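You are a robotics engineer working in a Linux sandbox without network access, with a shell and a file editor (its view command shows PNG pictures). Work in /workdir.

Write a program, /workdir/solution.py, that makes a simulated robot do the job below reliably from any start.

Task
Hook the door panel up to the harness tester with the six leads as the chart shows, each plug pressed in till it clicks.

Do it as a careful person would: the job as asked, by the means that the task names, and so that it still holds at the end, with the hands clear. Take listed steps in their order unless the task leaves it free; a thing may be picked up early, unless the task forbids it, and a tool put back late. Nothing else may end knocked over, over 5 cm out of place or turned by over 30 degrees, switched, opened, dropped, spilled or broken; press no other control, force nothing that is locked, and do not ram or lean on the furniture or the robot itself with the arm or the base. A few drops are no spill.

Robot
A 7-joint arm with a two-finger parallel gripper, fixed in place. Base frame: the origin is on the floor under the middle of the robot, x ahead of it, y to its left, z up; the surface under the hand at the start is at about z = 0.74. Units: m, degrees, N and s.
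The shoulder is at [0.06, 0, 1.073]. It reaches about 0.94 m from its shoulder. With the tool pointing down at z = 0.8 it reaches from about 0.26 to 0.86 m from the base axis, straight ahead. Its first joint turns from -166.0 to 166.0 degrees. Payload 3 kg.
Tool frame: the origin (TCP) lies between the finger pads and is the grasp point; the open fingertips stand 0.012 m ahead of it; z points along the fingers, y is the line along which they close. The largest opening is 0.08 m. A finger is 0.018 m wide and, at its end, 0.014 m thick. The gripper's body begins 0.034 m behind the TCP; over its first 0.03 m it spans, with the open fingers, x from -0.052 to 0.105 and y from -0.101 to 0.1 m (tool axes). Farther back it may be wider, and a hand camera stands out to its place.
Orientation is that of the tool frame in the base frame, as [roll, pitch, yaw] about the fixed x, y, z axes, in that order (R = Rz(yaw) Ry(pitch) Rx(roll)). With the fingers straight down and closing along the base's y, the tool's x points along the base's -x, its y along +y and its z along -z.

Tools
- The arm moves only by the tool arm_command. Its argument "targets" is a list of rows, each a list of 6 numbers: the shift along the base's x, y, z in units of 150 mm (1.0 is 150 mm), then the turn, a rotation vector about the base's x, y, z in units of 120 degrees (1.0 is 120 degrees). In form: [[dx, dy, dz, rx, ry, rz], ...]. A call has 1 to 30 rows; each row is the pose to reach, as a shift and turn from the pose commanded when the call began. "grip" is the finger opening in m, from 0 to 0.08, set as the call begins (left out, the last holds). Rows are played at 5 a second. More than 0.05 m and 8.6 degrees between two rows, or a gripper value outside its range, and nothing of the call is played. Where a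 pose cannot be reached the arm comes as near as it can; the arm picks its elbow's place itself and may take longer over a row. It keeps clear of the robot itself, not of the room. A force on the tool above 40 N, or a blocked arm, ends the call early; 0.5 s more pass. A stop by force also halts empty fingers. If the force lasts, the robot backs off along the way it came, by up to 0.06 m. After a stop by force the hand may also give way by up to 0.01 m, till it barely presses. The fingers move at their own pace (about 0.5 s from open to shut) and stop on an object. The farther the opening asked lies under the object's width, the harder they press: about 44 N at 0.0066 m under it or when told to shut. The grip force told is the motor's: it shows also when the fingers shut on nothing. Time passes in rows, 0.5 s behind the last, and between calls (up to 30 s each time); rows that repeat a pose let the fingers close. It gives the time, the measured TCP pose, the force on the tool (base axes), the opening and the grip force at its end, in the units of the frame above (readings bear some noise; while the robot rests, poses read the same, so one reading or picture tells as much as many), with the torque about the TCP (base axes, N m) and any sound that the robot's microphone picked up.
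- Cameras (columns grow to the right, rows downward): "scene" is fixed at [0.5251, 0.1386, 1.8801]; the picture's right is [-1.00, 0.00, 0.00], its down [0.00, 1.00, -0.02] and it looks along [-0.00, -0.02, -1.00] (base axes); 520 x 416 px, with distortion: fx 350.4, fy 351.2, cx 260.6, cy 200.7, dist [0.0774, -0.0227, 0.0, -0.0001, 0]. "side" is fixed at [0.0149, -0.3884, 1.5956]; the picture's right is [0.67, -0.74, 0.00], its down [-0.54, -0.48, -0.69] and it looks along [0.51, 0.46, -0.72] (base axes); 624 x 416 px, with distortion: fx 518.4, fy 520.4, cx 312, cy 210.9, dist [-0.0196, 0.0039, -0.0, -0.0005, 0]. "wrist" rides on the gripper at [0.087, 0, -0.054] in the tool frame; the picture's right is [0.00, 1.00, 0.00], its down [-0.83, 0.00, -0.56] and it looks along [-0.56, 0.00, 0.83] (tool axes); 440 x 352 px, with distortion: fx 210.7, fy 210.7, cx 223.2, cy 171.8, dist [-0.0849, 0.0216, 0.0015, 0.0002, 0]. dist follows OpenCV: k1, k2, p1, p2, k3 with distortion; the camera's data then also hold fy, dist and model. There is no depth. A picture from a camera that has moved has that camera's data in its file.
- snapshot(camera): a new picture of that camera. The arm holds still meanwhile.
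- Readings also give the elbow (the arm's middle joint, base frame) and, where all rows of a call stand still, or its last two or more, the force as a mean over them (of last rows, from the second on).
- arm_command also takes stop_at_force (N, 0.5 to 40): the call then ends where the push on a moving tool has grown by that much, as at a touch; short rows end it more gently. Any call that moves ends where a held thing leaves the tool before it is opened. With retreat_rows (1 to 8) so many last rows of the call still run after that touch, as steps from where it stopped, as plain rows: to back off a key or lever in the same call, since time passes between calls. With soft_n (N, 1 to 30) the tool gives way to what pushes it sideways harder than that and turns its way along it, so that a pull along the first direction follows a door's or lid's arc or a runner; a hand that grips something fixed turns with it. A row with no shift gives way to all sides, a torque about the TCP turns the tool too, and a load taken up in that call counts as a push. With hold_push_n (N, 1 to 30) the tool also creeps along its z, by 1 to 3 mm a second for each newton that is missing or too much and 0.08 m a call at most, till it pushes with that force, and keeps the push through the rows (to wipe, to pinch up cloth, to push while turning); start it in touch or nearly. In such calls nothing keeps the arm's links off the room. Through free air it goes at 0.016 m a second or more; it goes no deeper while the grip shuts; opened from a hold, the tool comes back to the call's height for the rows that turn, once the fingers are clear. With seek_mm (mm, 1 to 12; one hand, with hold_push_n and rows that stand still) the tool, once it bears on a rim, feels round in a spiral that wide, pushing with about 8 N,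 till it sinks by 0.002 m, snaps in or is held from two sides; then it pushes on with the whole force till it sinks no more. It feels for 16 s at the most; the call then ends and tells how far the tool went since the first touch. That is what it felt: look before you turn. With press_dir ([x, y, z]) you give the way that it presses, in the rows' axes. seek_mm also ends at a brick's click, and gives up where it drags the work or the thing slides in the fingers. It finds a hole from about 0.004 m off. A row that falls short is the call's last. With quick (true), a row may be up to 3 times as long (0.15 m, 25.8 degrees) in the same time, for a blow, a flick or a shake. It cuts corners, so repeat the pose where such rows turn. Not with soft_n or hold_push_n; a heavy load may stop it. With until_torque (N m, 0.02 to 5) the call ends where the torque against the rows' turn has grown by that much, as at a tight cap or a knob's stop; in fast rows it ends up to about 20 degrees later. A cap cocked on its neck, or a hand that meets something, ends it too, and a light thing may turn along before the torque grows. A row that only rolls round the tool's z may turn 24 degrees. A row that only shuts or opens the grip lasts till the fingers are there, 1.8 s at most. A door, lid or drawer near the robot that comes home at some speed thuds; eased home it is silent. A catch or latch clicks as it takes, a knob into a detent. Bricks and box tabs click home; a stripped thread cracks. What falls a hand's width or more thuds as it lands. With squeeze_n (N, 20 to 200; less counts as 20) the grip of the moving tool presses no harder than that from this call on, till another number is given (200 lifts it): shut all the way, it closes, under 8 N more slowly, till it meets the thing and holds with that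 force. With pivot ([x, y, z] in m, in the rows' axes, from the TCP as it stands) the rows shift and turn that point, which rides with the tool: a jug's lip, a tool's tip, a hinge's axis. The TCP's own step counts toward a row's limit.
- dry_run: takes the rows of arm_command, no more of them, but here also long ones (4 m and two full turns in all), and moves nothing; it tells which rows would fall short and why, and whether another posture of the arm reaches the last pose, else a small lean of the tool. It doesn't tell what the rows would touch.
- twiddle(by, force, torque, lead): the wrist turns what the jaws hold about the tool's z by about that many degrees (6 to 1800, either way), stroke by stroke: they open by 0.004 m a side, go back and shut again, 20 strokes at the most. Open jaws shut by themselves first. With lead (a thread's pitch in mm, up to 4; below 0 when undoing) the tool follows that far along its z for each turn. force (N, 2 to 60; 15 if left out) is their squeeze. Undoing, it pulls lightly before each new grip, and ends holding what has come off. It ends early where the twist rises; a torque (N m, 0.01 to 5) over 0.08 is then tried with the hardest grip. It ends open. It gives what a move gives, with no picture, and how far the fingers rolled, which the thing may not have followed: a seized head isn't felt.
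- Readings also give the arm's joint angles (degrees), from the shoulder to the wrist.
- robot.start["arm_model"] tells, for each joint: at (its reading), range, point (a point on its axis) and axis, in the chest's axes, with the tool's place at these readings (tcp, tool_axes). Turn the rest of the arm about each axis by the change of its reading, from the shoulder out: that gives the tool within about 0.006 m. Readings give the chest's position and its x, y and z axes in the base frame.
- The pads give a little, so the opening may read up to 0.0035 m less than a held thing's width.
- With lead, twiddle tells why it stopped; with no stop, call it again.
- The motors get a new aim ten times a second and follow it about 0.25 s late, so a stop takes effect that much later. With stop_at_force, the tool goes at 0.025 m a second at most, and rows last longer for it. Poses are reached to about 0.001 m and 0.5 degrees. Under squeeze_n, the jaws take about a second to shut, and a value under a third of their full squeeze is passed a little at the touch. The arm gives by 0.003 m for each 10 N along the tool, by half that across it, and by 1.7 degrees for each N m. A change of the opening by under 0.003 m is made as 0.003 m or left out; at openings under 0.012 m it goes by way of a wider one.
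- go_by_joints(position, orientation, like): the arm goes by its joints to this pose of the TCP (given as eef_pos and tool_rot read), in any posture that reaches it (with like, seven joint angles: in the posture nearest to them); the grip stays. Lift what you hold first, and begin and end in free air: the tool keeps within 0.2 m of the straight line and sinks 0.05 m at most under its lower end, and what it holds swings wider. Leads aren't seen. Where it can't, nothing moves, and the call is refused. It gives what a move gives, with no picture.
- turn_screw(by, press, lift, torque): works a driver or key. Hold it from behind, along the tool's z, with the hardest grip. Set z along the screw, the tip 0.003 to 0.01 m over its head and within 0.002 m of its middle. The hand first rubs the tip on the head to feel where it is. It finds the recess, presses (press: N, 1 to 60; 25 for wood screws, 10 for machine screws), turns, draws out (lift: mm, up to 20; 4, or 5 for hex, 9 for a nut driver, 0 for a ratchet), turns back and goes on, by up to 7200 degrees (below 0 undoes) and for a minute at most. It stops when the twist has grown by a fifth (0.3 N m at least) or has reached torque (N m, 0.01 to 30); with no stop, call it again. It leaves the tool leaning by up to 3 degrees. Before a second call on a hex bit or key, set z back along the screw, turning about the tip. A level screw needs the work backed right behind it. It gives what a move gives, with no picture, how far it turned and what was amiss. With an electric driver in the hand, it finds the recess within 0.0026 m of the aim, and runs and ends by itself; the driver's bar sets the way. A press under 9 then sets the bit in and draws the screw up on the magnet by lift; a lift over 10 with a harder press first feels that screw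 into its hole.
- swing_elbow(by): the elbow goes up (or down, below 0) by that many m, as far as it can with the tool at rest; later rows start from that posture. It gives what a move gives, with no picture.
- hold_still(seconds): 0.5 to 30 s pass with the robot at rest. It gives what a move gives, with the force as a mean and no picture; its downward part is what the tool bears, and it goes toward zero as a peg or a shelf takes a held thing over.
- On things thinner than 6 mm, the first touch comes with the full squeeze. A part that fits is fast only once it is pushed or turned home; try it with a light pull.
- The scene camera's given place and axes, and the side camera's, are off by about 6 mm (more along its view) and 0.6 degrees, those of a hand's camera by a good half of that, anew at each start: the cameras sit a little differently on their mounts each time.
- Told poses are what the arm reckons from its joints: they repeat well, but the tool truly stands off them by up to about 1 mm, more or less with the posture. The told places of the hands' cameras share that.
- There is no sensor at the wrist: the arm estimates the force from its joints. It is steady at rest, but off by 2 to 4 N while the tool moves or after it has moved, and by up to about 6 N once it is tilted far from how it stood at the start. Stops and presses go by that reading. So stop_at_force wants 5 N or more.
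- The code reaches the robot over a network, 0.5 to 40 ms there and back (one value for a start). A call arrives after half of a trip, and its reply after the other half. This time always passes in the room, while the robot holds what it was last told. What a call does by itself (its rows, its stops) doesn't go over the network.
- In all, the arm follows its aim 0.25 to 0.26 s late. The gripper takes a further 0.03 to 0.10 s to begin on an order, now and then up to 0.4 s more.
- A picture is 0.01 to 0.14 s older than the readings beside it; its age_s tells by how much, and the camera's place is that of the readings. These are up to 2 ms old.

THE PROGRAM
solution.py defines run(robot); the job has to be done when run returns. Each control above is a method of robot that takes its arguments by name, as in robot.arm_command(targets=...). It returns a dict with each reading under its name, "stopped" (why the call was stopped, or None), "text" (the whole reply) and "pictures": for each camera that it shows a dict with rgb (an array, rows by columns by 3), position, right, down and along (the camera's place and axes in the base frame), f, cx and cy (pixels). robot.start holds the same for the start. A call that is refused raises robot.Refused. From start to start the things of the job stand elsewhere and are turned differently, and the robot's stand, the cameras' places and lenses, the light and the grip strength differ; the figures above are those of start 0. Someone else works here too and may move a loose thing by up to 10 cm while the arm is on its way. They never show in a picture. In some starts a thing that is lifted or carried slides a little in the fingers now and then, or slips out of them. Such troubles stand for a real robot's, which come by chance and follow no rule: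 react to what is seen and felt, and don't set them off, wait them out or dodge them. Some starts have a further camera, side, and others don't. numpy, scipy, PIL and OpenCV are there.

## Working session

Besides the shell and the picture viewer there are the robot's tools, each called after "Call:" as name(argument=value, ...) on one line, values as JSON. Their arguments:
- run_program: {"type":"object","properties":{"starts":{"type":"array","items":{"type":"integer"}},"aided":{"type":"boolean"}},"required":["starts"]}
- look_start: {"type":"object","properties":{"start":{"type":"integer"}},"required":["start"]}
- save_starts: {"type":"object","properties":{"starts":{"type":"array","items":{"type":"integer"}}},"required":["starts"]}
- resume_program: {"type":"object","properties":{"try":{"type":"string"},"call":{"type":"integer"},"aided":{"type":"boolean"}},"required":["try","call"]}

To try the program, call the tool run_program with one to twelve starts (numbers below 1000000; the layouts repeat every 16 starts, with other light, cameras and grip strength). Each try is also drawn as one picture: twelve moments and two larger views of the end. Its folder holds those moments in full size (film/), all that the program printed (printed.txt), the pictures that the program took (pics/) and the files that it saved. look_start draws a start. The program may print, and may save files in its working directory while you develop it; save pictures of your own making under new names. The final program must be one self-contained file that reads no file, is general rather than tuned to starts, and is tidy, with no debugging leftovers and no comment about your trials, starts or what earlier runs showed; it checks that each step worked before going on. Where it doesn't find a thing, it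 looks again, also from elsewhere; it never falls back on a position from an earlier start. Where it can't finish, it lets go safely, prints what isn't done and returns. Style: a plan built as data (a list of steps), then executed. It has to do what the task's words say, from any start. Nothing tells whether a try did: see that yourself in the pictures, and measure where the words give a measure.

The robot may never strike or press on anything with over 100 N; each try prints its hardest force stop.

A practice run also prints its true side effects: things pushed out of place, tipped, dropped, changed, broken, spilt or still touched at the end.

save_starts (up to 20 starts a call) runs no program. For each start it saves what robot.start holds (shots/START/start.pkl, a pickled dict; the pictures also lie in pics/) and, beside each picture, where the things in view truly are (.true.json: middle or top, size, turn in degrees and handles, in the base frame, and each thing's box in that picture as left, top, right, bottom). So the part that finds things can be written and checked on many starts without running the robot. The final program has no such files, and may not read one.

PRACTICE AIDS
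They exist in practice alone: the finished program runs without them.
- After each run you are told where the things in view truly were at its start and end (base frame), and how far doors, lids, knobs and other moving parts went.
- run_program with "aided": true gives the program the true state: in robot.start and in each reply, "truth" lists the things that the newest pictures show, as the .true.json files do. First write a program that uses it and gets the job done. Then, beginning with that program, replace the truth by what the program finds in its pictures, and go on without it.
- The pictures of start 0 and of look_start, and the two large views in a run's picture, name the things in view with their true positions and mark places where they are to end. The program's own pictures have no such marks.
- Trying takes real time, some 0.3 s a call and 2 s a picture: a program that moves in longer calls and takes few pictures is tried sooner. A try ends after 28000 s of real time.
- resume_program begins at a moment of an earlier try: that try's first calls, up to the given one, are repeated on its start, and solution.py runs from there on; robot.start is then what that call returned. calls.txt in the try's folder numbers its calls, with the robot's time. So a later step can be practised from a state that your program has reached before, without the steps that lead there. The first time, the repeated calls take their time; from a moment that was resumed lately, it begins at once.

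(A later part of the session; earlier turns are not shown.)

```bash
cd /workdir && cat src/g_job.py
```

```text
# ---------------------------------------------------------------- the job

CRUISE_Z = TABLE_Z + 0.26           # the tool passes over the plugged leads at this height
HANG_Z = TABLE_Z + CABLE + 0.05     # a lead hangs clear of the table from this height
UPRIGHT = 12.0                      # a plug is stood up to this angle from the fingers' line
LIGHT_GRIP, FIRM_GRIP = 20, 200
PUSH = 28


def cheapest(options, extra):
    """The best of some (cost, thing), where extra(thing) is a further cost that is slow to find."""
    best = (np.inf, None)
    for cost, thing in sorted(options, key=lambda option: option[0]):
        if cost >= best[0]:
            break
        best = min(best, (cost + extra(thing), thing), key=lambda option: option[0])
    return best[1]


class Job:
    def __init__(self, robot):
        self.robot, self.arm = robot, Arm(robot)
        self.bench = self.balance = self.wiring = self.hold = None
        self.last_seen = {}                                     # colour -> where a loose plug lay
        self.views = []                                         # the newest pair of views
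        self.tried = []                                         # the grasps tried for this socket

    # ------------------------------------------------------------ moving and looking

    def move(self, *goals, **options):
        """A move through free air."""
        why = self.arm.go(*goals, **options)
        if why:
            raise Trouble(f"the arm stopped: {why}")
        if np.linalg.norm(self.arm.position - goals[-1][:3, 3]) > 0.006:
            raise Trouble("the arm fell short")

    def creep(self, goal):
        """A slow move that ends at a touch."""
        self.arm.go(goal, stop_at_force=10)
        if np.linalg.norm(self.arm.position - goal[:3, 3]) > 0.004:
            raise Trouble("something was in the way")

    def travel(self, goal, **options):
        """Up, across and down to the goal with an empty hand."""
        start = self.arm.pose
        floor = max(start[2, 3], goal[2, 3])
        for z in (floor, max(floor, CRUISE_Z), max(floor, CRUISE_Z + 0.1)):
            above = [self.arm.at_height(pose, z) for pose in (start, goal)]
            if not self.bench or all(self.bench.room(pose, 0.08) > 0.015 and not self.bench.among_cables(pose)
                                     for pose in self.arm.line(*above)):
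                break
        self.move(*above, goal, goal, **options)

    def view(self):
        view = View(self.arm.snap(), self.balance)
        self.bench.mask(view)
        pose, half = self.arm.pose, self.arm.state["opening"] / 2
        view.blank(apply(pose, block((-0.03, -0.1, -0.05), (0.027, 0.1, -0.033))), [view.open])
        for side in (-1, 1):
            finger = taper(-0.034, (0.012, 0.014), 0.013, (0.010, 0.008)) + Y * (half + 0.0075)
            finger[0::2, 1] += 0.006
            view.blank(apply(pose, finger * (1, side, 1)), [view.open])
        return view

    def look_at(self, target, distance, turned=0):
        """Two views of a place on the table, from points well apart."""
        options = []
        for facing, tilt, further in itertools.product((0, -40, 40, 80, -80), (15, 0, -15), (0, 0.04, 0.08)):
            centre = self.arm.viewpoint(target, distance + further, heading(target) + facing, tilt)
            pair = [shifted(centre, centre[:3, 1] * side * 0.3 * distance) for side in (-1, 1)]
            options.append((abs(facing - turned) / 80 + (15 - tilt) / 40 + further * 12, pair))

        def extra(pair):
            free = all(self.bench.room(pose, 0.08) > 0.02 and not self.bench.among_cables(pose) for pose in pair)
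            return sum(map(self.arm.strain, pair)) if free else np.inf

        pair = cheapest(options, extra)
        if pair is None:
            raise Trouble("there is no place to look from")
        self.views = []
        for pose in sorted(pair, key=lambda pose: np.linalg.norm(pose[:3, 3] - self.arm.position)):
            self.travel(pose, grip=0.08)
            self.views.append(self.view())
        self.bench.note_litter(self.views)

    # ------------------------------------------------------------ getting to know the bench

    def rough_boxes(self):
        """Find both boxes: where the fixed cameras show a row of sockets, else all round."""
        places = [(box.place[:3], box.away) for name, data in self.robot.start["pictures"].items()
                  for score, box, _ in socket_rows(Picture(data), "tester")[:2] if score > 0.7]
        places = places[:2] + [(apply(frame(Z * TABLE_Z, turn(Z, a)), X * 0.58), a) for a in (0, 40, -40, 75, -75)]
        for place, away in places:
            self.travel(self.arm.viewpoint(place, 0.36, away, 15), grip=0.08)
            picture = self.arm.snap()
            boxes = find_boxes(picture)
            if boxes:
                return picture, boxes
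        raise Trouble("the tester and the panel were not found")

    def survey(self):
        """Measure the boxes, the hand camera's mounting and the chart's place; read the chart."""
        overview, (tester, panel) = self.rough_boxes()
        gap, pictures = (tester.place[:3] + panel.place[:3]) / 2, [overview]
        for along, facing, tilt in ((0, 165, 12), (-0.03, 80, 0), (0, 0, 0), (0.03, -65, 22)):
            self.travel(self.arm.viewpoint(gap + tester.pose[:3, 0] * along, 0.21, tester.away + facing, tilt))
            pictures.append(self.arm.snap())
        self.travel(self.arm.viewpoint(apply(panel.pose, Y * -0.03), 0.2, panel.away, 20))
        labels = self.arm.snap()
        self.arm.correction = adjust(pictures + [labels], (tester, panel))
        paper = labels.sample(labels.rgb, plane_points(panel.pose, np.arange(-0.16, 0.16, 0.001),
                                                       np.arange(-0.04, -0.027, 0.001))).reshape(-1, 3)
        white = paper[paper.sum(1) > np.percentile(paper.sum(1), 70)].mean(0)
        self.balance = white.mean() / white
        for along in (0, -0.1, 0.1):
            self.travel(self.arm.viewpoint(apply(tester.pose, (along, 0.23, 0.1)), 0.34, tester.away, -25))
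            try:
                sheet = self.arm.snap()
                chart = find_chart(sheet, tester)
                self.wiring = read_chart(sheet, chart, labels, panel)
                self.bench = Bench(tester, panel, chart)
                return
            except Trouble as trouble:
                print(f"{trouble}; looking from elsewhere")
        raise Trouble("the chart could not be read")

    def sockets_of(self, colour):
        return [(box, index) for (box, index), other in self.bench.seated.items() if other == colour]

    def loose_plugs(self, colour, around, reach):
        """The unplugged plugs of this colour in the newest views."""
        seated = [box.sockets[index] + Z * LONG / 2 for box, index in self.sockets_of(colour)]
        plugs = [pose for _, pose in find_plugs(self.views, colour, around, reach)
                 if all(np.linalg.norm(pose[:3, 3] - place) > 0.025 for place in seated)][:2 - len(seated)]
        if plugs:
            self.last_seen[colour] = np.mean([pose[:3, 3] for pose in plugs
                                              if np.linalg.norm((pose - plugs[0])[:3, 3]) < 0.12], 0)
        return plugs

    def scan_table(self):
        """Note where the leads lie."""
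        for side in (1, -1):
            place = apply(self.bench.top, (0.3 * side, 0.07, 0))
            self.look_at(place, 0.36)
            for colour, _, _ in self.wiring:
                if colour not in self.last_seen:
                    self.loose_plugs(colour, place, 0.27)

    def locate(self, colour):
        """Look for the loose plugs of a lead: where they were, then all over the table."""
        places = [apply(self.bench.top, (x, y, 0)) for x, y in
                  ((-0.3, 0.07), (0.3, 0.07), (0, 0.03), (-0.45, 0), (0.45, 0), (-0.25, 0.2), (0.25, 0.2))]
        if colour in self.last_seen:
            places.sort(key=lambda place: np.linalg.norm(place - self.last_seen[colour]))
            places.insert(0, None)
        for place in places:
            try:
                if place is not None:
                    self.look_at(place, 0.36)
                    if not self.loose_plugs(colour, place, 0.27):
                        continue
                for _ in range(2):
                    place = self.last_seen[colour]
                    self.look_at(place, 0.23, (0, 40, -40)[len(self.tried) % 3])
                    plugs = self.loose_plugs(colour, place, 0.15)
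                    if not plugs or np.linalg.norm(self.last_seen[colour] - place) < 0.06:
                        break
                if plugs:
                    return plugs
            except Trouble as trouble:
                print(f"{trouble}; looking from elsewhere")
        raise Trouble(f"no loose {colour} plug was found")

    # ------------------------------------------------------------ picking a plug up

    def grasps(self, plug, narrow_cost):
        """Ways to take a plug, as (cost, (tool pose, hold, opening, plug))."""
        clutter = [(view.picture, view.clutter()) for view in self.views]
        for wide, flip, angle, roll, skew in itertools.product(
                (True, False), (0, 180), range(-90, 91, 10), (0, -12, 12, -22, 22, -34, 34), (0, -14, 14)):
            hold = Hold((0.002 * np.sign(angle), 0, 0.004) + turn(Y, angle)[:, 2] * 0.003, angle, wide)
            pose = (plug @ frame(rotation=turn(Z, flip + roll)) @ inverse(hold.pose)
                    @ frame(rotation=turn(Z, skew)))
            lean = angle_between(pose[:3, 2], -Z)
            if lean > 42:
                continue
            opening = hold.width + 0.009 + 0.0002 * abs(roll) + 0.0004 * abs(skew)
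            fingers = apply(pose, finger_points(opening))
            rise = max(TABLE_Z + 0.003 - fingers[:, 2].min(), 0)
            pose = shifted(pose, Z * rise)
            hold.middle = apply(inverse(pose), plug[:3, 3]) * (1, 0, 1)
            low = fingers[fingers[:, 2] + rise < TABLE_Z + 0.017][None] + Z * rise
            crowd = np.min([picture.sample(mask, low) for picture, mask in clutter], 0).sum() if low.size else 0
            again = sum(np.exp(-np.linalg.norm((pose - other)[:3, 3]) / 0.02 - np.linalg.norm((pose - other)[:3, :3]))
                        for other in self.tried)
            cost = (max(abs(angle) - 15, 0) / 50 + (abs(roll) / 20) ** 2 + abs(skew) / 14 + lean / 150
                    + 0.3 * (angle < 0) + crowd / 8 + rise * 60 + 1.5 * again + narrow_cost * (not wide))
            yield cost, (pose, hold, opening, plug)

    def best_grasp(self, plugs, box, index):
        def extra(grasp):
            pose, _, opening, _ = grasp
            hover = shifted(pose, pose[:3, 2] * -0.05)
            room = min(self.bench.room(pose, opening), self.bench.room(hover, opening))
            if room < 0.004:
                return np.inf
            return max(0.01 - room, 0) * 50 + max(self.arm.strain(pose), self.arm.strain(hover))

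        narrow = self.insertion(Hold((-0.005, 0, 0.012), UPRIGHT, False), box, index, box.place[:3])
        grasp = cheapest([option for plug in plugs for option in self.grasps(plug, 4.0 * (narrow is None))], extra)
        if grasp is None:
            raise Trouble("the hand has no room to take the plug")
        return grasp

    def close_on(self, hold):
        self.arm.play([self.arm.pose], grip=0.0, squeeze_n=LIGHT_GRIP)
        width = self.arm.state["opening"]
        if not THICK - 0.002 < width < WIDE + 0.0012:
            raise Trouble(f"the fingers closed to {width:.4f} m, which is no plug")
        self.hold = Hold(hold.middle, hold.angle, width > (THICK + WIDE) / 2 - 0.0003)

    def pick(self, colour, box, index):
        pose, hold, opening, plug = self.best_grasp(self.locate(colour), box, index)
        self.tried.append(pose)
        self.travel(shifted(pose, pose[:3, 2] * -0.05), grip=opening)
        score, seen = PlugFit([self.view()], colour).near(plug)
        if score < 0.3 or np.linalg.norm((seen - plug)[:3, 3]) > 0.007:
            raise Trouble("the plug is no longer where it lay")
        pose = seen @ inverse(plug) @ pose
        self.move(shifted(pose, pose[:3, 2] * -0.025))
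        self.creep(pose)
        self.close_on(hold)
        self.move(shifted(self.arm.pose, Z * 0.06), step=0.02)
        self.measure(colour)

    def measure(self, colour):
        """See how the plug sits in the fingers; returns the picture."""
        if not THICK - 0.002 < self.arm.state["opening"] < WIDE + 0.0012:
            raise Trouble("the plug has slipped out")
        picture, old = self.arm.snap(), self.hold
        match, self.hold = fit_hold(picture, self.arm.pose, colour, self.balance, old, (0.0025, 7))
        wide_match, slid = fit_hold(picture, self.arm.pose, colour, self.balance, old, (0.005, 30))
        if wide_match > match + 0.05:
            self.hold = slid
        return picture

    # ------------------------------------------------------------ standing a plug up

    def walls(self):
        """Top edges to lever a plug's nose against, as (point, outward direction)."""
        for box, y in ((self.bench.tester, 0.06), (self.bench.tester, 0.03), (self.bench.tester, 0.0),
                       (self.bench.panel, -0.035)):
            for side in (-1, 1):
                yield apply(box.pose, (side * BOX_END, y, 0)), box.pose[:3, 0] * side

    def levering(self, edge, outward, lean, skew):
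        """Tool poses that swing the held plug into line by leaning its nose on a wall, and the new hold."""
        hold, sign = self.hold, np.sign(self.hold.angle)
        axis = hold.pose[:3, 2]
        lever = (hold.tip - Z * 0.003) @ axis + 0.005
        pivot = hold.tip - axis * lever
        outward = turn(Z, skew) @ outward
        half, across = (0.0035, 0.005) if hold.wide else (0.005, 0.0035)
        edge = edge + outward * across * abs(np.tan(np.radians(skew)))
        lean = min(lean, abs(hold.angle) - UPRIGHT)
        slants = np.linspace(abs(hold.angle) - lean, UPRIGHT, int((abs(hold.angle) - lean - UPRIGHT) / 4) + 2)
        stages = [(slant, lean) for slant in slants] + [(UPRIGHT, a) for a in np.linspace(lean, 0, int(lean / 4) + 2)]
        poses = []
        for (slant, tilt), depth in zip(stages, np.linspace(0.011, 0.007, len(stages))):
            sin, cos = np.sin(np.radians(slant)), np.cos(np.radians(slant))
            place = edge + outward * (lever * sin + half * cos) + Z * (lever * cos - depth)
            poses.append(hand(place, heading(outward * sign), -sign * tilt) @ frame(-pivot))
        after = Hold(pivot + turn(Y, sign * UPRIGHT)[:, 2] * (lever - TIP), sign * UPRIGHT, hold.wide)
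        return [shifted(poses[0], outward * 0.006)] + poses, after, outward

    def stand_up(self, colour):
        """Turn the held plug until it points along the fingers."""
        anchor, options = self.anchor(colour), []
        for (edge, outward), lean, skew in itertools.product(self.walls(), (24, 16, 8, 0), (0, -25, 25)):
            if anchor is None or np.linalg.norm(edge - anchor) < CABLE - 0.085:
                cost = np.linalg.norm(edge - self.arm.position) * 5 + (24 - lean) / 40 + abs(skew) / 50
                options.append((cost, self.levering(edge, outward, lean, skew)))

        def extra(option):
            poses = option[0]
            if min(self.bench.room(pose, self.hold.width) for pose in poses[::3] + poses[-1:]) < 0.003:
                return np.inf
            return max(self.arm.strain(poses[0]), self.arm.strain(poses[-1]))

        best = cheapest(options, extra)
        if best is None:
            raise Trouble("there is no wall to stand the plug up against")
        poses, after, outward = best
        self.carry(colour, shifted(poses[0], Z * 0.03 + outward * 0.008), TABLE_Z + 0.15)
        self.creep(poses[0])
        self.move(*poses[1:], squeeze_n=LIGHT_GRIP)
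        self.hold = after
        self.move(shifted(self.arm.pose, outward * 0.004), shifted(self.arm.pose, outward * 0.015 + Z * 0.04), step=0.02)
        self.measure(colour)

    # ------------------------------------------------------------ carrying a lead

    def anchor(self, colour):
        """Where the lead leaves its plugged end, if it has one."""
        return next((box.sockets[index] + Z * 0.035 for box, index in self.sockets_of(colour)), None)

    def carry(self, colour, goal, z):
        """Take the held plug over to a goal at about this height, as far as its lead allows."""
        start, anchor = self.arm.pose, self.anchor(colour)
        for z in (max(z, goal[2, 3]), max(CRUISE_Z, goal[2, 3])):
            across = [self.arm.at_height(start, z)]
            across += self.arm.line(across[0], self.arm.at_height(goal, z), 0.025)
            if min(self.bench.room(pose, WIDE) for pose in across) > 0.01:
                break
        if anchor is not None:
            for pose in across:
                apart = np.linalg.norm((pose[:3, 3] - anchor)[:2])
                top = anchor[2] + np.sqrt(max((CABLE - 0.09) ** 2 - apart ** 2, 0))
                pose[2, 3] = min(z, max(top, min(start[2, 3], goal[2, 3])))
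        self.move(*across, goal, step=0.03)

    def lay_tail(self, place, goal):
        """Lift a free lead clear, lay its hanging end at a place, and come down to the goal."""
        start = self.arm.pose
        over = frame(place, goal[:3, :3])
        z = HANG_Z + 0.17 * (np.linalg.norm((start - over)[:2, 3]) > 0.25)
        self.move(self.arm.at_height(start, HANG_Z), self.arm.at_height(start, z), self.arm.at_height(over, z), step=0.03)
        way = goal[:3, 3] - place
        level = unit(way * (1, 1, 0))
        arc = [shifted(over, radius * (level * np.cos(a) + Z * np.sin(a)))
               for a, radius in zip(np.linspace(np.pi / 2, np.arctan2(way[2], way @ level), 12),
                                    np.linspace(CABLE - 0.06, np.linalg.norm(way), 12))]
        self.move(*(self.arm.at_height(pose, pose[2, 3]) for pose in arc), goal, step=0.025)

    def put_down(self, colour):
        """Lay the held lead on a clear part of the table."""
        sockets = self.sockets_of(colour)
        if sockets:
            place = self.bench.tail_place(sockets[0][1], [colour])[1]
        else:
            places = [apply(self.bench.top, (x, y, 0)) for x in (-0.28, 0.28) for y in np.arange(-0.03, 0.13, 0.03)]
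            place = self.bench.clear_place([(np.linalg.norm(p - self.arm.position), p) for p in places], [colour])[1]
        goal = hand(place + Z * 0.07, self.bench.panel.away)
        if sockets:
            self.carry(colour, goal, CRUISE_Z)
        else:
            self.lay_tail(place + unit(place - self.bench.top[:3, 3]) * 0.1, goal)
        self.last_seen[colour] = place
        self.arm.go(shifted(goal, Z * -0.03), stop_at_force=6)

    def let_go(self):
        """Open the fingers and draw the hand up and away."""
        self.arm.ease()
        self.arm.play([self.arm.pose], grip=min(max(self.arm.state["opening"], THICK) + 0.012, 0.08))
        self.hold, pose = None, self.arm.pose
        if pose[2, 3] < CRUISE_Z:
            clear = shifted(pose, pose[:3, 2] * -0.04)
            self.arm.play(self.arm.line(pose, clear, 0.012)
                          + self.arm.line(clear, self.arm.at_height(clear, max(clear[2, 3], CRUISE_Z)), 0.03))

    # ------------------------------------------------------------ plugging in

    def insertion(self, hold, box, index, toward):
        """The tool pose with the plug's tip at the socket's mouth, or None where there is no room."""
        options = []
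        for facing in box.away + np.array((0, 180) if hold.wide else (90, -90)):
            pose = hand(box.sockets[index], facing, -hold.angle) @ frame(-hold.tip)
            if self.bench.room(shifted(pose, -Z * 0.006), hold.width) > 0:
                tail = turn(Z, facing)[:, 0] * np.sign(hold.angle)
                swing = abs(self.arm.parts(pose)[1] - self.arm.parts(self.arm.pose)[1])
                options.append((swing / 200 - 0.3 * tail @ unit(toward - pose[:3, 3]), pose))
        return cheapest(options, self.arm.strain)

    def rock(self, pivot):
        """Press on while tipping the plug to and fro, until it clicks."""
        for degrees in (0, 3, 3, -3, -3, -3, -3, 3, 3):
            if self.arm.clicked:
                return
            pose = self.arm.pose
            self.arm.play([pose @ frame(pivot) @ frame(rotation=turn(Y, degrees * share)) @ frame(-pivot)
                           for share in np.linspace(0.2, 1, 5)], hold_push_n=PUSH, press_dir=[0, 0, -1])

    def press_home(self, colour, box, index, toward):
        """From above the socket: aim, feel for the hole and press until the plug clicks."""
        self.arm.play([self.arm.pose] * 2, grip=0.0, squeeze_n=FIRM_GRIP)
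        for _ in range(3):
            picture = self.measure(colour)
            pose = self.insertion(self.hold, box, index, toward)
            if pose is None or abs(self.hold.angle) > UPRIGHT + 18:
                raise Trouble("the plug has turned in the fingers")
            pose = shifted(pose, socket_offset(picture, box, index))
            self.move(shifted(pose, Z * 0.035), shifted(pose, Z * 0.02), step=0.015)
            self.arm.clicked = False
            self.arm.go(shifted(pose, Z * 0.002), stop_at_force=10)
            self.arm.play([self.arm.pose] * 5, hold_push_n=PUSH, seek_mm=4, press_dir=[0, 0, -1])
            if pose[2, 3] - self.arm.position[2] > 0.003:
                self.rock(apply(self.hold.pose, Z * (TIP - 0.005)))
            if self.arm.clicked:
                self.bench.seated[box, index] = colour
                return
            self.arm.ease()
            self.move(shifted(self.arm.pose, Z * 0.015), shifted(pose, Z * 0.045), step=0.01)
        raise Trouble("the plug did not click")

    def plug_in(self, colour, box, index):
        self.arm.raise_elbow()
        self.pick(colour, box, index)
        toward = self.anchor(colour)
        if toward is None:
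            toward = self.bench.tail_place(index, [colour])[1]
        for _ in range(3):
            if abs(self.hold.angle) > UPRIGHT + 10:
                self.stand_up(colour)
        pose = self.insertion(self.hold, box, index, toward)
        if pose is None or abs(self.hold.angle) > UPRIGHT + 18:
            raise Trouble("held like this, the plug cannot go into its socket")
        if self.sockets_of(colour):
            self.carry(colour, shifted(pose, Z * 0.045), CRUISE_Z - 0.02)
        else:
            self.last_seen[colour] = toward
            self.lay_tail(toward + unit(toward - box.sockets[index]) * (0.02, 0.02, 0), shifted(pose, Z * 0.045))
        self.press_home(colour, box, index, toward)
        self.bench.litter.pop(colour, None)
        self.let_go()

    def recover(self, colour):
        """Get the hand empty and clear after a step that failed."""
        try:
            self.arm.ease()
            if self.hold and self.arm.state["opening"] > 0.002:
                self.put_down(colour)
        except Trouble as trouble:
            print(f"  while putting the lead down: {trouble}")
        self.let_go()

    def connect(self, colour, box, index):
        """Plug one end of a lead into a socket, trying afresh when a step fails."""
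        self.tried = []
        for _ in range(6):
            try:
                return self.plug_in(colour, box, index)
            except Trouble as trouble:
                print(f"{colour} lead to {box.name} socket {index + 1}: {trouble}")
                self.recover(colour)
        raise Trouble("all tries failed")

    def lead_order(self):
        """Inner panel sockets before outer ones, and first where the loose end has most room."""
        halves = [sorted((row for row in self.wiring if SOCKET_X[row[2]] * side > 0),
                         key=lambda row: abs(SOCKET_X[row[2]])) for side in (-1, 1)]

        def crowding(order):
            return sum(self.bench.tail_place(row[2], [done[0] for done in order[:count + 1]])[0]
                       for count, row in enumerate(order))

        return min((halves[0] + halves[1], halves[1] + halves[0]), key=crowding)
```

```bash
cd /workdir && cat src/c_boxes.py src/e_plugs.py src/e_z_hold.py
```

```text
def find_boxes(picture):
    """Both boxes roughly, from one picture that shows all twelve sockets."""
    for score, tester, light in socket_rows(picture, "tester")[:2]:
        for other, panel, dim in socket_rows(picture, "panel")[:3]:
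            x, y, _ = apply(inverse(tester.pose), panel.place[:3])
            if min(score, other) > 0.6 and light > dim and abs(x) < 0.1 and -0.2 < y < -0.05:
                return tester, panel
    return None


def ring_sightings(picture, box):
    """The pixels of the box's sockets that this picture shows clearly, by socket."""
    step, found = 0.0005, {}
    offsets = np.arange(-54, 55) * step
    for index, socket in enumerate(box.sockets):
        place = frame(socket, box.pose[:3, :3])
        patch = picture.sample(picture.grey, plane_points(place, offsets, offsets), np.nan)
        sight = socket - picture.pose[:3, 3]
        if np.isnan(patch[18:-18, 18:-18]).any() or angle_between(sight, -Z) > 55:
            continue
        pattern = ring_pattern(step, 0.7 * np.linalg.norm(sight) / picture.focal[0], 0.017)
        match = cv2.matchTemplate(np.nan_to_num(patch), pattern, cv2.TM_CCOEFF_NORMED)
        _, best, _, (column, row) = cv2.minMaxLoc(match[1:-1, 1:-1])
        if best > 0.65:
            peak = [centre + 1 - (len(match) - 1) / 2 + (c - a) / (2 * (2 * b - a - c) + 1e-9)
                    for centre, (a, b, c) in ((column, match[row + 1, column:column + 3]),
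                                              (row, match[row:row + 3, column + 1]))]
            found[index] = picture.project(apply(place, np.r_[peak, 0] * step))
    return found


def socket_offset(picture, box, index):
    """How far a socket lies from where it is thought to be, by the rings in one picture."""
    rings = ring_sightings(picture, box)
    if not rings:
        return np.zeros(3)
    eye, rays = picture.pose[:3, 3], picture.rays(list(rings.values()))
    offsets = eye + rays * (box.place[2] - eye[2]) / rays[:, 2:] - box.sockets[list(rings)]
    weights = (np.linalg.norm(offsets, axis=1) < 0.003) / (1 + np.abs(np.array(list(rings)) - index)) ** 2
    return weights @ offsets / (weights.sum() + 0.02)


def adjust(pictures, boxes):
    """Fit the boxes and the hand camera's mounting to all pictures; returns the mounting."""
    spread = np.array([0.004] * 3 + [0.008] * 3)
    values = np.r_[np.zeros(6), boxes[0].place, boxes[1].place]
    for _ in range(3):
        seen = [(picture, which, ring_sightings(picture, box))
                for picture in pictures for which, box in enumerate(boxes)]
        seen = [entry for entry in seen if entry[2]]

        def misfit(v):
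            sockets = [Box("", *v[6:10]).sockets, Box("", *v[10:]).sockets]
            errors = [picture.project(sockets[which][list(rings)], picture.told @ nudge(v[:6]))
                      - list(rings.values()) for picture, which, rings in seen]
            return np.r_[np.concatenate(errors).ravel() / 0.5, v[:6] / spread]

        if sum(len(rings) for _, _, rings in seen) < 30:
            raise Trouble("too few sockets showed in the pictures")
        fit = least_squares(misfit, values, loss="soft_l1", x_scale="jac")
        values = fit.x
        boxes[0].place, boxes[1].place = values[6:10], values[10:]
        for picture in pictures:
            picture.pose = picture.told @ nudge(values[:6])
    if np.median(np.abs(fit.fun)) > 2.0:
        raise Trouble("the pictures disagree on where the sockets are")
    return nudge(values[:6])


# ---------------------------------------------------------------- finding plugs

# A plug's frame: amid its body, z toward the nose, y across the wide side.
THICK, WIDE, LONG = 0.015, 0.018, 0.028
TIP = 0.0245                        # from the body's middle to the end of the nose
NOSE = 0.011
SLEEVE = (0.0038, 0.0022, -0.022)   # its radius at the body and at its end, and where it ends
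CHROMA = {"red": (0.75, 0.135, 0.115), "orange": (0.635, 0.285, 0.08), "yellow": (0.52, 0.42, 0.06),
          "green": (0.16, 0.59, 0.25), "blue": (0.11, 0.27, 0.62)}
DULL = np.array([0.37, 0.33, 0.30], np.float32)
FACES = np.array([[0, 1, 3, 2], [4, 6, 7, 5], [0, 4, 5, 1], [2, 3, 7, 6], [0, 2, 6, 4], [1, 5, 7, 3]])
EDGES = np.array([(a, b) for a, b in itertools.combinations(range(8), 2) if a ^ b in (1, 2, 4)])
ROUND_FACE = np.array([[sum(((a, b) == pair) - ((b, a) == pair) for pair in zip(face, face[1:] + face))
                        for a, b in EDGES.tolist()] for face in FACES.tolist()], float)


def block(low, high):
    """The eight corners of an upright block."""
    return np.array(list(itertools.product(*zip(low, high))), float)


def taper(z0, half0, z1, half1):
    corners = block((-1, -1, z0), (1, 1, z1))
    corners[0::2, :2] *= half0
    corners[1::2, :2] *= half1
    return corners


PLUG_PARTS = np.array([taper(-0.0135, (0.0073, 0.0088), 0.0135, (0.0073, 0.0088)),     # body
                       taper(0.0135, (0.0035, 0.005), TIP, (0.0035, 0.005)),           # nose
                       taper(-0.022, 0.0024, -0.0135, 0.0034),                         # sleeve
                       taper(-0.032, 0.0018, -0.023, 0.0018)])                         # cable


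class View:
    """A hand-camera picture sorted into the leads' colours and black."""

    def __init__(self, picture, balance):
        self.picture = picture
        rgb = cv2.GaussianBlur(picture.rgb, (0, 0), 0.6) * balance
        light = rgb.sum(2, keepdims=True)
        tint = (rgb + 30 * DULL) / (light + 30) - DULL
        tones = np.array(list(CHROMA.values()), np.float32) - DULL
        lengths = np.linalg.norm(tones, axis=1)
        along = tint @ (tones / lengths[:, None]).T
        amount = np.clip((along / lengths - 0.5) * 4 + 0.5, 0, 1) * (along == along.max(2, keepdims=True))
        self.colour = dict(zip(CHROMA, np.moveaxis(amount, 2, 0)))
        brown = (np.abs(tint - (0.03, 0.0, -0.03)).max(2) < 0.025) & (light[..., 0] > 90)
        table = np.median(light[brown]) if brown.mean() > 0.05 else np.median(light) * 0.6
        neutral = np.clip((0.055 - np.abs(tint + DULL - 1 / 3).max(2)) / 0.02, 0, 1)
        self.colour["white"] = np.clip((rgb[..., 2] / table - 0.38) / 0.14, 0, 1) * neutral
        self.dark = np.clip((0.52 - light[..., 0] / table) / 0.2, 0, 1) * (1 - amount.max(2))
        self.bare = (np.abs(tint - (0.03, 0.0, -0.03)).max(2) < 0.04) & (self.dark < 0.2)
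        self.open = np.ones(light.shape[:2], np.float32)
        self.telling = {name: self.open.copy() for name in self.colour}

    def blank(self, corners, masks):
        """Clear the masks where a convex thing with these corners shows."""
        share = np.linspace(0, 1, 9)[:, None, None]
        points = (corners[EDGES[:, 0]] * share + corners[EDGES[:, 1]] * (1 - share)).reshape(-1, 3)
        points = points[apply(inverse(self.picture.pose), points)[:, 2] > 0.01]
        if len(points) > 2:
            outline = cv2.convexHull(np.rint(self.picture.project(points)).astype(np.int32))
            for mask in masks:
                cv2.fillConvexPoly(mask, outline, 0.0)

    def own(self, colour):
        return self.colour[colour] * self.telling[colour] * self.open

    def clutter(self):
        return np.max([self.own(colour) for colour in self.colour], 0)

    def evidence(self, colour):
        """For each part of a plug, what every pixel says for it, summed along the rows."""
        own, dark, telling = self.own(colour), self.dark, self.telling[colour]
        other = np.clip(1 - own - dark, 0, 1)
        black = dark - other - 0.2 * own
        votes = [own - other * telling - 0.2 * dark, black, black, own - 0.3 * other * telling]
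        return [np.cumsum(np.pad(v * self.open, 1), 1, dtype=np.float32) for v in votes]

    def filled(self, colour, points, size):
        """How far a patch of this size round each point has the colour, from 0 to 1."""
        distance = np.linalg.norm(points - self.picture.pose[:3, 3], axis=-1).mean()
        width = int(size * self.picture.focal[0] / distance) // 2 * 2 + 1
        return self.picture.sample(cv2.blur(self.own(colour), (width, width)), points)


class PlugFit:
    """Scores plug poses by how well their outlines enclose the right pixels."""

    def __init__(self, views, colour):
        self.views = [(view.picture, view.evidence(colour)) for view in views]

    def scores(self, positions, rotations):
        """About 1 for a plug that is there, by pose and view."""
        corners = np.einsum("nij,pcj->npci", rotations, PLUG_PARTS) + positions[:, None, None]
        share = ((np.arange(5) + 0.5) / 5)[:, None].astype(np.float32)
        scores = []
        for picture, sums in self.views:
            pixels = picture.project(corners).astype(np.float32)
            a = pixels[:, :, FACES[:, 2]] - pixels[:, :, FACES[:, 0]]
            b = pixels[:, :, FACES[:, 3]] - pixels[:, :, FACES[:, 1]]
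            outline = (a[..., 0] * b[..., 1] > a[..., 1] * b[..., 0]) @ ROUND_FACE
            first, span = pixels[:, :, EDGES[:, 0]], pixels[:, :, EDGES[:, 1]] - pixels[:, :, EDGES[:, 0]]
            spots = (first[..., None, :] + span[..., None, :] * share).reshape(len(pixels), 4, -1, 2)
            read = np.stack([cv2.remap(sums[part], spots[:, part, :, 0] + 0.5, spots[:, part, :, 1] + 1,
                                       cv2.INTER_LINEAR, borderMode=cv2.BORDER_REPLICATE)
                             for part in range(4)], 1).reshape(len(pixels), 4, 12, -1).mean(-1)
            depth = apply(inverse(picture.pose), positions.mean(0))[2]
            scores.append((read * outline * span[..., 1]).sum((1, 2))
                          / (0.027 * picture.focal[0] / depth) ** 2)
        return np.array(scores).T

    def climb(self, poses_of, start, spread, cost=None, rounds=10, count=120):
        """The best (score, pose) near start, where poses_of maps values to poses."""
        def merit(values):
            poses = poses_of(values)
            return self.scores(*poses).mean(1) - (cost(*poses) if cost else 0)

        best = climb(merit, start, spread, rounds, count, count // 8)[None]
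        return merit(best)[0], frame(*(part[0] for part in poses_of(best)))

    def lying(self, centre, floor):
        """The best (score, pose) of a plug that lies flat near this centre."""
        fits = []
        for roll, half in ((0, THICK / 2), (90, WIDE / 2)):
            def poses_of(v):
                spin = Rotation.from_rotvec(np.outer(v[:, 2], Z), degrees=True).as_matrix()
                return (np.c_[v[:, :2], np.full(len(v), floor + half)],
                        spin @ turn(Y, 90) @ turn(Z, roll))
            trials = np.array([(*centre[:2], yaw) for yaw in range(0, 360, 10)])
            yaw = trials[self.scores(*poses_of(trials)).mean(1).argmax(), 2]
            fits += [self.climb(poses_of, (*centre[:2], yaw + flip), (0.002, 0.002, 8), rounds=7, count=64)
                     for flip in (0, 180)]
        return max(fits, key=lambda fit: fit[0])

    def free(self, centre):
        """The best (score, pose) of a plug near this centre, however it is turned."""
        trials = Rotation.random(600, random_state=0).as_matrix()
        order = np.argsort(-self.scores(np.tile(centre, (600, 1)), trials).mean(1))
        seeds = []
        for rotation in trials[order]:
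            if len(seeds) < 3 and all(rotation[:, 2] @ seed[:, 2] < 0.6 for seed in seeds):
                seeds.append(rotation)

        def under_table(positions, rotations):
            lowest = (rotations[:, 2] @ PLUG_PARTS[:2].reshape(-1, 3).T).min(1) + positions[:, 2]
            return 40 * np.maximum(TABLE_Z - 0.001 - lowest, 0)

        fits = [self.climb(lambda v: (v[:, :3], seed @ Rotation.from_rotvec(v[:, 3:], degrees=True).as_matrix()),
                           (*centre, 0, 0, 0), (0.002,) * 3 + (12, 12, 25), under_table)
                for seed in seeds + [seeds[0] @ turn(Y, 180)]]
        return max(fits, key=lambda fit: fit[0])

    def best(self, centre):
        """A flat pose where it explains the pictures nearly as well as any, else the free one."""
        free = self.free(centre)
        if free[1][2, 3] < TABLE_Z + 0.018:
            flat = self.lying(free[1][:3, 3], TABLE_Z)
            if flat[0] > free[0] - 0.05:
                return flat
        return free

    def score(self, pose):
        return self.scores(pose[None, :3, 3], pose[None, :3, :3]).mean()

    def near(self, pose):
        """The best (score, pose) by a small level shift and turn."""
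        def poses_of(v):
            spin = Rotation.from_rotvec(np.outer(v[:, 2], Z), degrees=True).as_matrix()
            return pose[:3, 3] + np.c_[v[:, :2], np.zeros(len(v))], spin @ pose[:3, :3]

        return self.climb(poses_of, (0, 0, 0), (0.002, 0.002, 4), rounds=7, count=80)


def find_plugs(views, colour, around, reach):
    """The plugs of this colour that all the views show near a point, as (score, pose)."""
    offsets = np.arange(-reach, reach, 0.003)
    layers = np.array([plane_points(frame((*around[:2], TABLE_Z + z)), offsets, offsets)
                       for z in np.r_[np.arange(0.008, 0.05, 0.005), np.arange(0.055, 0.14, 0.008)]])
    filled = np.array([np.min([view.filled(colour, layer, 0.013) for view in views], 0)
                       for layer in layers])
    points, fit, plugs = layers[filled > 0.6], PlugFit(views, colour), []
    merit = filled[filled > 0.6] - 3 * (points[:, 2] - TABLE_Z)
    while len(points) and len(plugs) < 4:
        seed = points[merit.argmax()]
        plugs.append(fit.best(points[np.linalg.norm(points - seed, axis=1) < 0.012].mean(0)))
        apart = [np.linalg.norm(np.cross(points - centre, unit(centre - view.picture.pose[:3, 3])), axis=1)
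                 for view in views for centre in (seed, plugs[-1][1][:3, 3])]
        keep = np.min(apart, 0) > 0.017
        points, merit = points[keep], merit[keep]
    return sorted((plug for plug in plugs if plug[0] > 0.45), key=lambda plug: -plug[0])


# ---------------------------------------------------------------- the plug in the fingers

class Hold:
    """How a plug sits between the fingers: its middle, its angle toward the camera, the side held."""

    def __init__(self, middle, angle, wide):
        self.middle, self.angle, self.wide = np.array(middle, float), angle, wide

    @property
    def pose(self):
        return frame(self.middle, turn(Y, self.angle) @ turn(Z, 0 if self.wide else 90))

    @property
    def tip(self):
        return apply(self.pose, Z * TIP)

    @property
    def width(self):
        return WIDE if self.wide else THICK


def steps(image):
    """How much an image rises downward and rightward, as a share of its level there."""
    image = cv2.GaussianBlur(np.maximum(image, 0), (0, 0), 0.7)
    level = cv2.dilate(image, np.ones((7, 7))) + 6
    return [cv2.Sobel(image, -1, dx, 1 - dx, ksize=3) / level / 4 for dx in (0, 1)]


def fit_hold(picture, tool, colour, balance, guess, spread):
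    """The hold near a guess whose edges best match the picture, as (match from 0 to 1, Hold)."""
    rgb = picture.rgb * np.float32(balance)
    tone = np.float32(CHROMA[colour]) - 1 / 3 if colour in CHROMA else np.full(3, 1 / 3, np.float32)
    (down, right), (lighter, _) = steps(rgb @ (tone / np.abs(tone).sum())), steps(rgb.mean(2))
    front, side, nose = (THICK / 2, WIDE / 2, 0.0035) if guess.wide else (WIDE / 2, THICK / 2, 0.005)
    front, end = front - 0.0004, LONG / 2 - 0.0004

    def matches(values):
        spin = Rotation.from_rotvec(np.outer(values[:, 3], Y), degrees=True).as_matrix()

        def pixels(x, ys, zs):
            points = np.array([(x, y, z) for y in ys for z in zs])
            return picture.project(apply(tool, points @ spin.transpose(0, 2, 1) + values[:, None, :3]))

        def read(image, spots):
            spots = spots.astype(np.float32)
            return cv2.remap(image, spots[..., 0], spots[..., 1], cv2.INTER_CUBIC).mean(1)

        def lower(a, b):
            return np.where(a[..., 1:] > b[..., 1:], a, b)

        middle, flanks, along = (-0.0008, 0.0008), (0.0025 - side, side - 0.0025), np.linspace(-0.01, 0.01, 5)
        tip, brow = pixels(nose, (-0.002, 0, 0.002), [TIP]), pixels(front, (-0.002, 0, 0.002), [end])
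        return np.array([
            -read(lighter, tip) * np.clip((brow - tip)[:, 1, 1] / 2, 0, 1),
            read(down, brow),
            -read(down, lower(pixels(SLEEVE[0], middle, [-LONG / 2]), pixels(front, middle, [-end]))),
            read(down, pixels(SLEEVE[1], middle, [SLEEVE[2]])),
            -read(down, lower(pixels(front, flanks, [-end]), pixels(-front, flanks, [-end]))),
            read(right, pixels(front - 0.001, [-side], along)),
            -read(right, pixels(front - 0.001, [side], along))])

    start = np.r_[guess.middle, guess.angle]
    spread = np.array([spread[0], 0.0005, spread[0], spread[1]])
    values = climb(lambda v: matches(v).sum(0) - 0.03 * (((v - start) / spread) ** 2).sum(1),
                   start, spread, rounds=9, count=2500, keep=60)
    return matches(values[None]).mean(), Hold(values[:3], values[3], guess.wide)
```

```bash
cd /workdir && cat src/f_bench.py src/z_dev.py src/zz_run.py; cat show.py endpics.py shorts.py
```

```text
# ---------------------------------------------------------------- room for the hand

def skin(low, high, step):
    """Points on the surface of a block."""
    axes = [np.linspace(a, b, int(abs(b - a) / step) + 2) for a, b in zip(low, high)]
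    points = np.array(list(itertools.product(*axes)))
    return points[(np.isclose(points, low) | np.isclose(points, high)).any(1)]


HAND_BODY = np.vstack([skin((-0.023, -0.101, -0.046), (0.023, 0.101, -0.034), 0.012),     # palm
                       skin((-0.033, -0.103, -0.100), (0.033, 0.103, -0.046), 0.018),
                       skin((-0.054, -0.025, -0.100), (-0.033, 0.025, -0.044), 0.012),    # its back
                       skin((0.060, -0.030, -0.100), (0.106, 0.030, -0.056), 0.012),      # camera
                       skin((-0.05, -0.05, -0.28), (0.05, 0.05, -0.10), 0.03)])           # wrist
FINGER = np.vstack([skin((-0.009, 0, -0.009), (0.009, 0.014, 0.012), 0.007),
                    skin((-0.0105, 0.002, -0.034), (0.0105, 0.025, -0.016), 0.012)])
CABLE = 0.345                       # from plug to plug
TAIL_REACH = 0.245                  # how far from its socket a lead's other plug can lie


def finger_points(opening):
    return np.vstack([FINGER + Y * opening / 2, (FINGER + Y * opening / 2) * (1, -1, 1)])


class Bench:
    """What stands on the table, and which sockets hold a plug."""

    def __init__(self, tester, panel, chart):
        self.tester, self.panel, self.chart = tester, panel, chart
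        self.seated = {}                                        # (box, socket) -> colour
        self.top = shifted(panel.pose, Z * (TABLE_Z - panel.place[2]))      # the table, in the panel's axes
        self.spots = plane_points(self.top, np.arange(-0.55, 0.55, 0.004), np.arange(-0.2, 0.36, 0.004))
        self.litter = {}                                        # colour -> the spots its lead covers

    @staticmethod
    def bounds(box):
        near, far = DEPTH[box.name]
        return (-BOX_END, near, -HEIGHT[box.name]), (BOX_END, far, 0)

    def solids(self):
        """Everything rigid, as (frame, low corner, high corner)."""
        width, height = CHART_SIZE
        foot = frame(self.chart[:3, 3], turn(Z, heading(self.chart[:3, 0])))
        solids = [(box.pose, *self.bounds(box)) for box in (self.tester, self.panel)]
        solids += [(self.panel.pose, (-0.17, -0.103, 0), (0.16, -0.058, 0.021)),
                   (self.chart, (-width / 2 - 0.005, 0, -0.03), (width / 2 + 0.005, height + 0.005, 0.008)),
                   (foot, (-width / 2 - 0.005, 0, 0), (width / 2 + 0.005, 0.18, 0.006))]
        return solids + [(box.pose, (SOCKET_X[i] - 0.009, -0.008, 0), (SOCKET_X[i] + 0.009, 0.008, 0.034))
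                         for box, i in self.seated]

    def clearance(self, points):
        """How far the points stay from the things on the table."""
        gaps = []
        for pose, low, high in self.solids():
            local = apply(inverse(pose), points)
            gaps.append(np.maximum(low - local, local - high).max(-1).min())
        return min(gaps)

    def room(self, pose, opening):
        """How far the hand stays from those things and, but for its fingers, from a lying plug."""
        body, fingers = apply(pose, HAND_BODY), apply(pose, finger_points(opening))
        return min(self.clearance(np.vstack([body, fingers])), body[:, 2].min() - TABLE_Z - 0.012)

    def among_cables(self, pose):
        """Whether the open fingers reach down between the plugged leads."""
        x, y, z = apply(inverse(self.top) @ pose, finger_points(0.08)).T
        return bool(self.seated) and np.any((np.abs(x) < BOX_END + 0.02) & (np.abs(y - 0.05) < 0.15) & (z < 0.2))

    def note_litter(self, views):
        """Update where the leads lie on the table."""
        spots = self.spots + Z * 0.005
        seen = np.min([view.picture.sample(view.open, spots) for view in views], 0) > 0.9
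        for colour in views[0].colour:
            covered = np.min([view.picture.sample(cv2.dilate(view.own(colour), np.ones((3, 3))), spots)
                              for view in views], 0)
            self.litter[colour] = np.where(seen, covered, self.litter.get(colour, 0))

    def clear_place(self, places, ignored):
        """The best of some (cost, place on the table) by how near other leads lie, as (cost, place)."""
        litter = sum(spots for colour, spots in self.litter.items() if colour not in ignored) + 0 * self.spots[..., 0]
        return min(((cost + 0.02 * np.sum(litter * np.exp(-np.sum((self.spots - place) ** 2, -1) / 0.04 ** 2))
                     + 20 * max(np.linalg.norm(place[:2]) - 0.74, 0.42 - np.linalg.norm(place[:2]), 0)
                     + 20 * max(0.07 - self.clearance(place[None] + Z * 0.003), 0), place)
                    for cost, place in places), key=lambda option: option[0])

    def tail_place(self, index, ignored):
        """Where the loose end of a lead that is in this panel socket can rest, as (cost, place)."""
        places = [(abs(y - 0.03) * 3 + (TAIL_REACH - reach) * 5,
                   apply(self.top, (SOCKET_X[index] + np.sign(SOCKET_X[index]) * np.sqrt(reach ** 2 - y ** 2), y, 0)))
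                  for y in np.arange(-0.06, 0.13, 0.015) for reach in TAIL_REACH - np.array([0, 0.025, 0.05])]
        return self.clear_place(places, ignored)

    def mask(self, view):
        """Tell a view where fixed things show in a lead's colour."""
        width, height = CHART_SIZE
        view.blank(apply(self.chart, block((-width / 2 - 0.005, -0.003, -0.02), (width / 2 + 0.005, height + 0.01, 0))),
                   view.telling.values())
        view.blank(apply(self.tester.pose, block((-0.17, 0.048, 0), (0.02, 0.086, 0))), [view.telling["blue"]])
        view.blank(apply(self.panel.pose, block((0.06, -0.10, 0), (0.105, -0.06, 0.018))),
                   [view.telling["orange"], view.telling["yellow"]])
        for box in (self.tester, self.panel):
            low, high = self.bounds(box)
            view.blank(apply(box.pose, block(np.array(low) - 0.002, np.array(high) + 0.002)),
                       [view.telling["white"]])


# ======== dev tail ========
import pickle, time, traceback
LOG = []
class Spy:
    def __init__(s, robot): s._r = robot; s.start = robot.start; s.n = 0; s.truth = None; s.job = None; s.clock = 0; s.Refused = robot.Refused
    def __getattr__(s, name):
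        f = getattr(s._r, name)
        def call(**kw):
            r = f(**kw); s.n += 1; s.clock = r.get('clock', s.clock)
            if r.get('truth'): s.truth = r['truth']
            stack = [x.name for x in traceback.extract_stack()[:-1] if x.name not in ('call', 'wrapped', 'go', 'play', 'move', 'snap', 'view', 'run', '<module>', '_run_code', '_run_module_as_main', 'connect', 'plug_in')][-3:]
            if name in ('arm_command', 'swing_elbow', 'go_by_joints'):
                F = np.linalg.norm(r['contact_force'])
                LOG.append(dict(kind='move', n=s.n, name=name, kw={k: v for k, v in kw.items() if k != 'targets'}, rows=len(kw.get('targets', [])), stack=stack, r={k: v for k, v in r.items() if k not in ('pictures', 'truth', 'text')}))
                if r['stopped'] or r.get('heard') or F > 9:
                    note('   call', s.n, '/'.join(stack), 'F', np.round(r['contact_force']).astype(int).tolist(), (r['stopped'] or '')[:70], r.get('heard', ''), np.round(np.array(r.get('the tool went since the first touch', [])) * 1000, 1).tolist())
            if name == 'snapshot':
                a = s.job.arm
                p = dict(r['pictures'][kw['camera']]); p['rgb'] = np.asarray(p['rgb'], np.uint8)
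                LOG.append(dict(kind='pic', n=s.n, cam=kw['camera'], pic=p, truth=r.get('truth'), pose=a.pose, opening=a.state['opening'], stack=stack))
            return r
        return call
NOTES = []
def note(*a):
    NOTES.append(' '.join(str(x) for x in a))
    with open('notes.txt', 'a') as f: f.write(NOTES[-1] + '\n')
def print(*a): note('!!', *a)
def wrap_method(name, after, before=None):
    f = getattr(Job, name)
    def wrapped(self, *a, **k):
        if before: before(self, *a, **k)
        r = f(self, *a, **k)
        if after: after(self, r, *a, **k)
        return r
    setattr(Job, name, wrapped)
def true_hold(job, colour):
    for t in job.robot.truth or []:
        if t['name'] == colour + ' plug':
            c = apply(inverse(job.arm.pose), t['centre'])
            if np.linalg.norm(c) < 0.035: return c, t.get('tilt')
_fit_hold = fit_hold
FITS = []
def fit_hold(*a):
    r = _fit_hold(*a); FITS.append((r[0], r[1], a[4])); return r
def after_measure(job, pic, colour, *a, **k):
    h = job.hold; c = apply(h.pose, Z * 0.005); ax = job.arm.pose[:3, :3] @ h.pose[:3, 2]; g = FITS[-1][2]
    LOG.append(dict(kind='hold', n=job.robot.n, hold=(h.middle, h.angle, h.wide), guess=(g.middle, g.angle, g.wide), colour=colour))
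    t = true_hold(job, colour)
    note('  hold@%d' % job.robot.n, '%s %.0f w%d' % (np.round(h.middle * 1000, 1).tolist(), h.angle, h.wide), 'guess %s %.0f' % (np.round(g.middle[[0, 2]] * 1000).tolist(), g.angle), 'match %.2f %.2f' % (FITS[-2][0], FITS[-1][0]),
         '| err %s tilt %.0f true %s' % (np.round((c - t[0]) * 1000, 1).tolist(), angle_between(ax, -Z), t[1]) if t else '')
wrap_method('measure', after_measure)
def after_grasp(job, r, plugs, *a, **k):
    pose, hold, opening, plug = r; P = inverse(job.bench.top) @ plug
    LOG.append(dict(kind='plugs', n=job.robot.n, plugs=plugs, chosen=plug, pose=pose))
    c = apply(plug, Z * 0.005); err = [c - t['centre'] for t in job.robot.truth or [] if t['name'].endswith('plug') and np.linalg.norm(c - t['centre']) < 0.02]
    note('  grasp@%d' % job.robot.n, 'plug', np.round(P[:3, 3], 3).tolist(), 'r %.2f' % np.linalg.norm(plug[:2, 3]), 'head %.0f pitch %.0f xup %.2f' % (heading(P[:3, 2]), 90 - angle_between(plug[:3, 2], Z), abs(plug[2, 0])), '| ang %d w%d' % (hold.angle, hold.wide), 'lean %.0f open %.0f' % (angle_between(pose[:3, 2], -Z), opening * 1000), 'of', len(plugs), 'err', np.round(np.array(err[:1]) * 1000, 1).tolist())
wrap_method('best_grasp', after_grasp)
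def dump_state(job, tag):
    b = job.bench
    LOG.append(dict(kind='state', n=job.robot.n, tag=tag, seated={(k[0].name, k[1]): v for k, v in b.seated.items()}, last_seen=dict(job.last_seen), litter={k: np.float16(v) for k, v in b.litter.items()}))
def before_plug(job, colour, box, index):
    dump_state(job, (colour, box.name, index))
    note('==', colour, box.name, index + 1, 'call', job.robot.n, 't %.0f' % job.robot.clock, 'q', np.round(job.arm.state['joint angles']).astype(int).tolist())
wrap_method('plug_in', None, before_plug)
def finish(job):
    b = job.bench
    pickle.dump(dict(log=LOG, corr=job.arm.correction, balance=job.balance, wiring=job.wiring, bench=b and (b.tester.place, b.panel.place, b.chart)), open('log.pkl', 'wb'))
def restore(job, rundir, call):
    D = pickle.load(open('/workdir/runs/%s/log.pkl' % rundir, 'rb'))
    job.arm.correction, job.balance, job.wiring = D['corr'], D['balance'], D['wiring']
    b = job.bench = Bench(Box('tester', *D['bench'][0]), Box('panel', *D['bench'][1]), D['bench'][2])
    e = [e for e in D['log'] if e['kind'] == 'state' and e['n'] <= call][-1]
    b.seated = {(getattr(b, k[0]), k[1]): v for k, v in e['seated'].items()}
    job.last_seen = dict(e['last_seen']); b.litter = {k: np.float32(v) for k, v in e['litter'].items()}
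    job.robot.n = call
def run(robot):
    spy = Spy(robot); job = spy.job = Job(spy); t0 = time.process_time()
    try:
        job.survey(); job.scan_table()
        order = job.lead_order()
        note([r[0] for r in order], {k: np.round(apply(inverse(job.bench.top), v)[:2], 2).tolist() for k, v in job.last_seen.items()})
        for colour, t, p in order:
            try:
                job.connect(colour, job.bench.panel, p)
                job.connect(colour, job.bench.tester, t)
            except Trouble as trouble:
                note('!!!! gave up', colour, trouble)
        mid = (job.bench.tester.place[:3] + job.bench.panel.place[:3]) / 2
        for x in (-0.08, 0.08): job.look_at(mid + job.bench.panel.pose[:3, 0] * x, 0.27)
    except Exception:
        note('!!!!', traceback.format_exc()[-900:])
    for cam in robot.start['pictures']: job.arm.snap(cam)
    note('END seated', len(job.bench.seated) if job.bench else 0, 't %.0f' % spy.clock, 'cpu %.0f' % (time.process_time() - t0))
    finish(job)
# usage: show.py rundir from_call to_call [cols scale]   -> v/show.png
from dev import *
d=glob.glob('runs/'+sys.argv[1])[0]; a,b=int(sys.argv[2]),int(sys.argv[3])
cols=int(sys.argv[4]) if len(sys.argv)>4 else 4; sc=float(sys.argv[5]) if len(sys.argv)>5 else 1.0
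only=sys.argv[6] if len(sys.argv)>6 else None
D=pickle.load(open(d+'/log.pkl','rb')); L=D['log']; ims=[]
for i,e in enumerate(L):
    if e['kind']!='pic' or not a<=e['n']<=b: continue
    if only and not any(o in ' '.join(e['stack']+[e['cam']]) for o in only.split(',')): continue
    p=Picture(e['pic'],D['corr'] if e['cam']=='wrist' else np.eye(4))
    im=cv2.resize(p.rgb[...,::-1].astype(np.uint8),None,fx=sc,fy=sc,interpolation=cv2.INTER_CUBIC)
    for f in L[i+1:i+6]:
        if f['kind']=='hold' and f['n']==e['n']: draw(im,p,e['pose']@Hold(*f['hold']).pose,sc)
        if f['kind']=='plugs' and f['n']-e['n']<=2:
            for T in f['plugs']: draw(im,p,T,sc)
    cv2.putText(im,'%d %s'%(e['n'],' '.join(s for s in e['stack'] if s not in('snap','view','run'))[-40:]),(3,12),0,0.45,(0,255,255),1); ims.append(im)
mont(ims,'v/show.png',cols,1); print(len(ims))
# usage: endpics.py run [cam filter]  -> last wrist look pictures of each start
from dev import *
ims=[]
for d in sorted(glob.glob('runs/%s_*'%sys.argv[1])):
    D=pickle.load(open(d+'/log.pkl','rb')); P=[e for e in D['log'] if e['kind']=='pic' and e['cam']=='wrist']
    for e in P[-4:-2]:
        im=np.ascontiguousarray(e['pic']['rgb'][...,::-1]); cv2.putText(im,d[5:],(3,12),0,0.45,(0,255,255),1); ims.append(im)
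mont(ims,'v/end.png',4,1)
import pickle,sys,glob,numpy as np
for d in sorted(glob.glob('runs/%s*'%sys.argv[1])):
    D=pickle.load(open(d+'/log.pkl','rb'))
    a,b=int(sys.argv[2]),int(sys.argv[3])
    for e in D['log']:
        if e['kind']=='move' and a<=e['n']<=b:
            r=e['r']; print(e['n'],e['name'][:5],'/'.join(e['stack'][-2:]),e['rows'],np.round(r['eef_pos'],3).tolist(),np.round(r['tool_rot']).astype(int).tolist(),'q',np.round(r['joint angles']).astype(int).tolist(),'F',np.round(r['contact_force']).astype(int).tolist(),'o %.1f'%(r['opening']*1000),(r['stopped'] or '')[:30])
```

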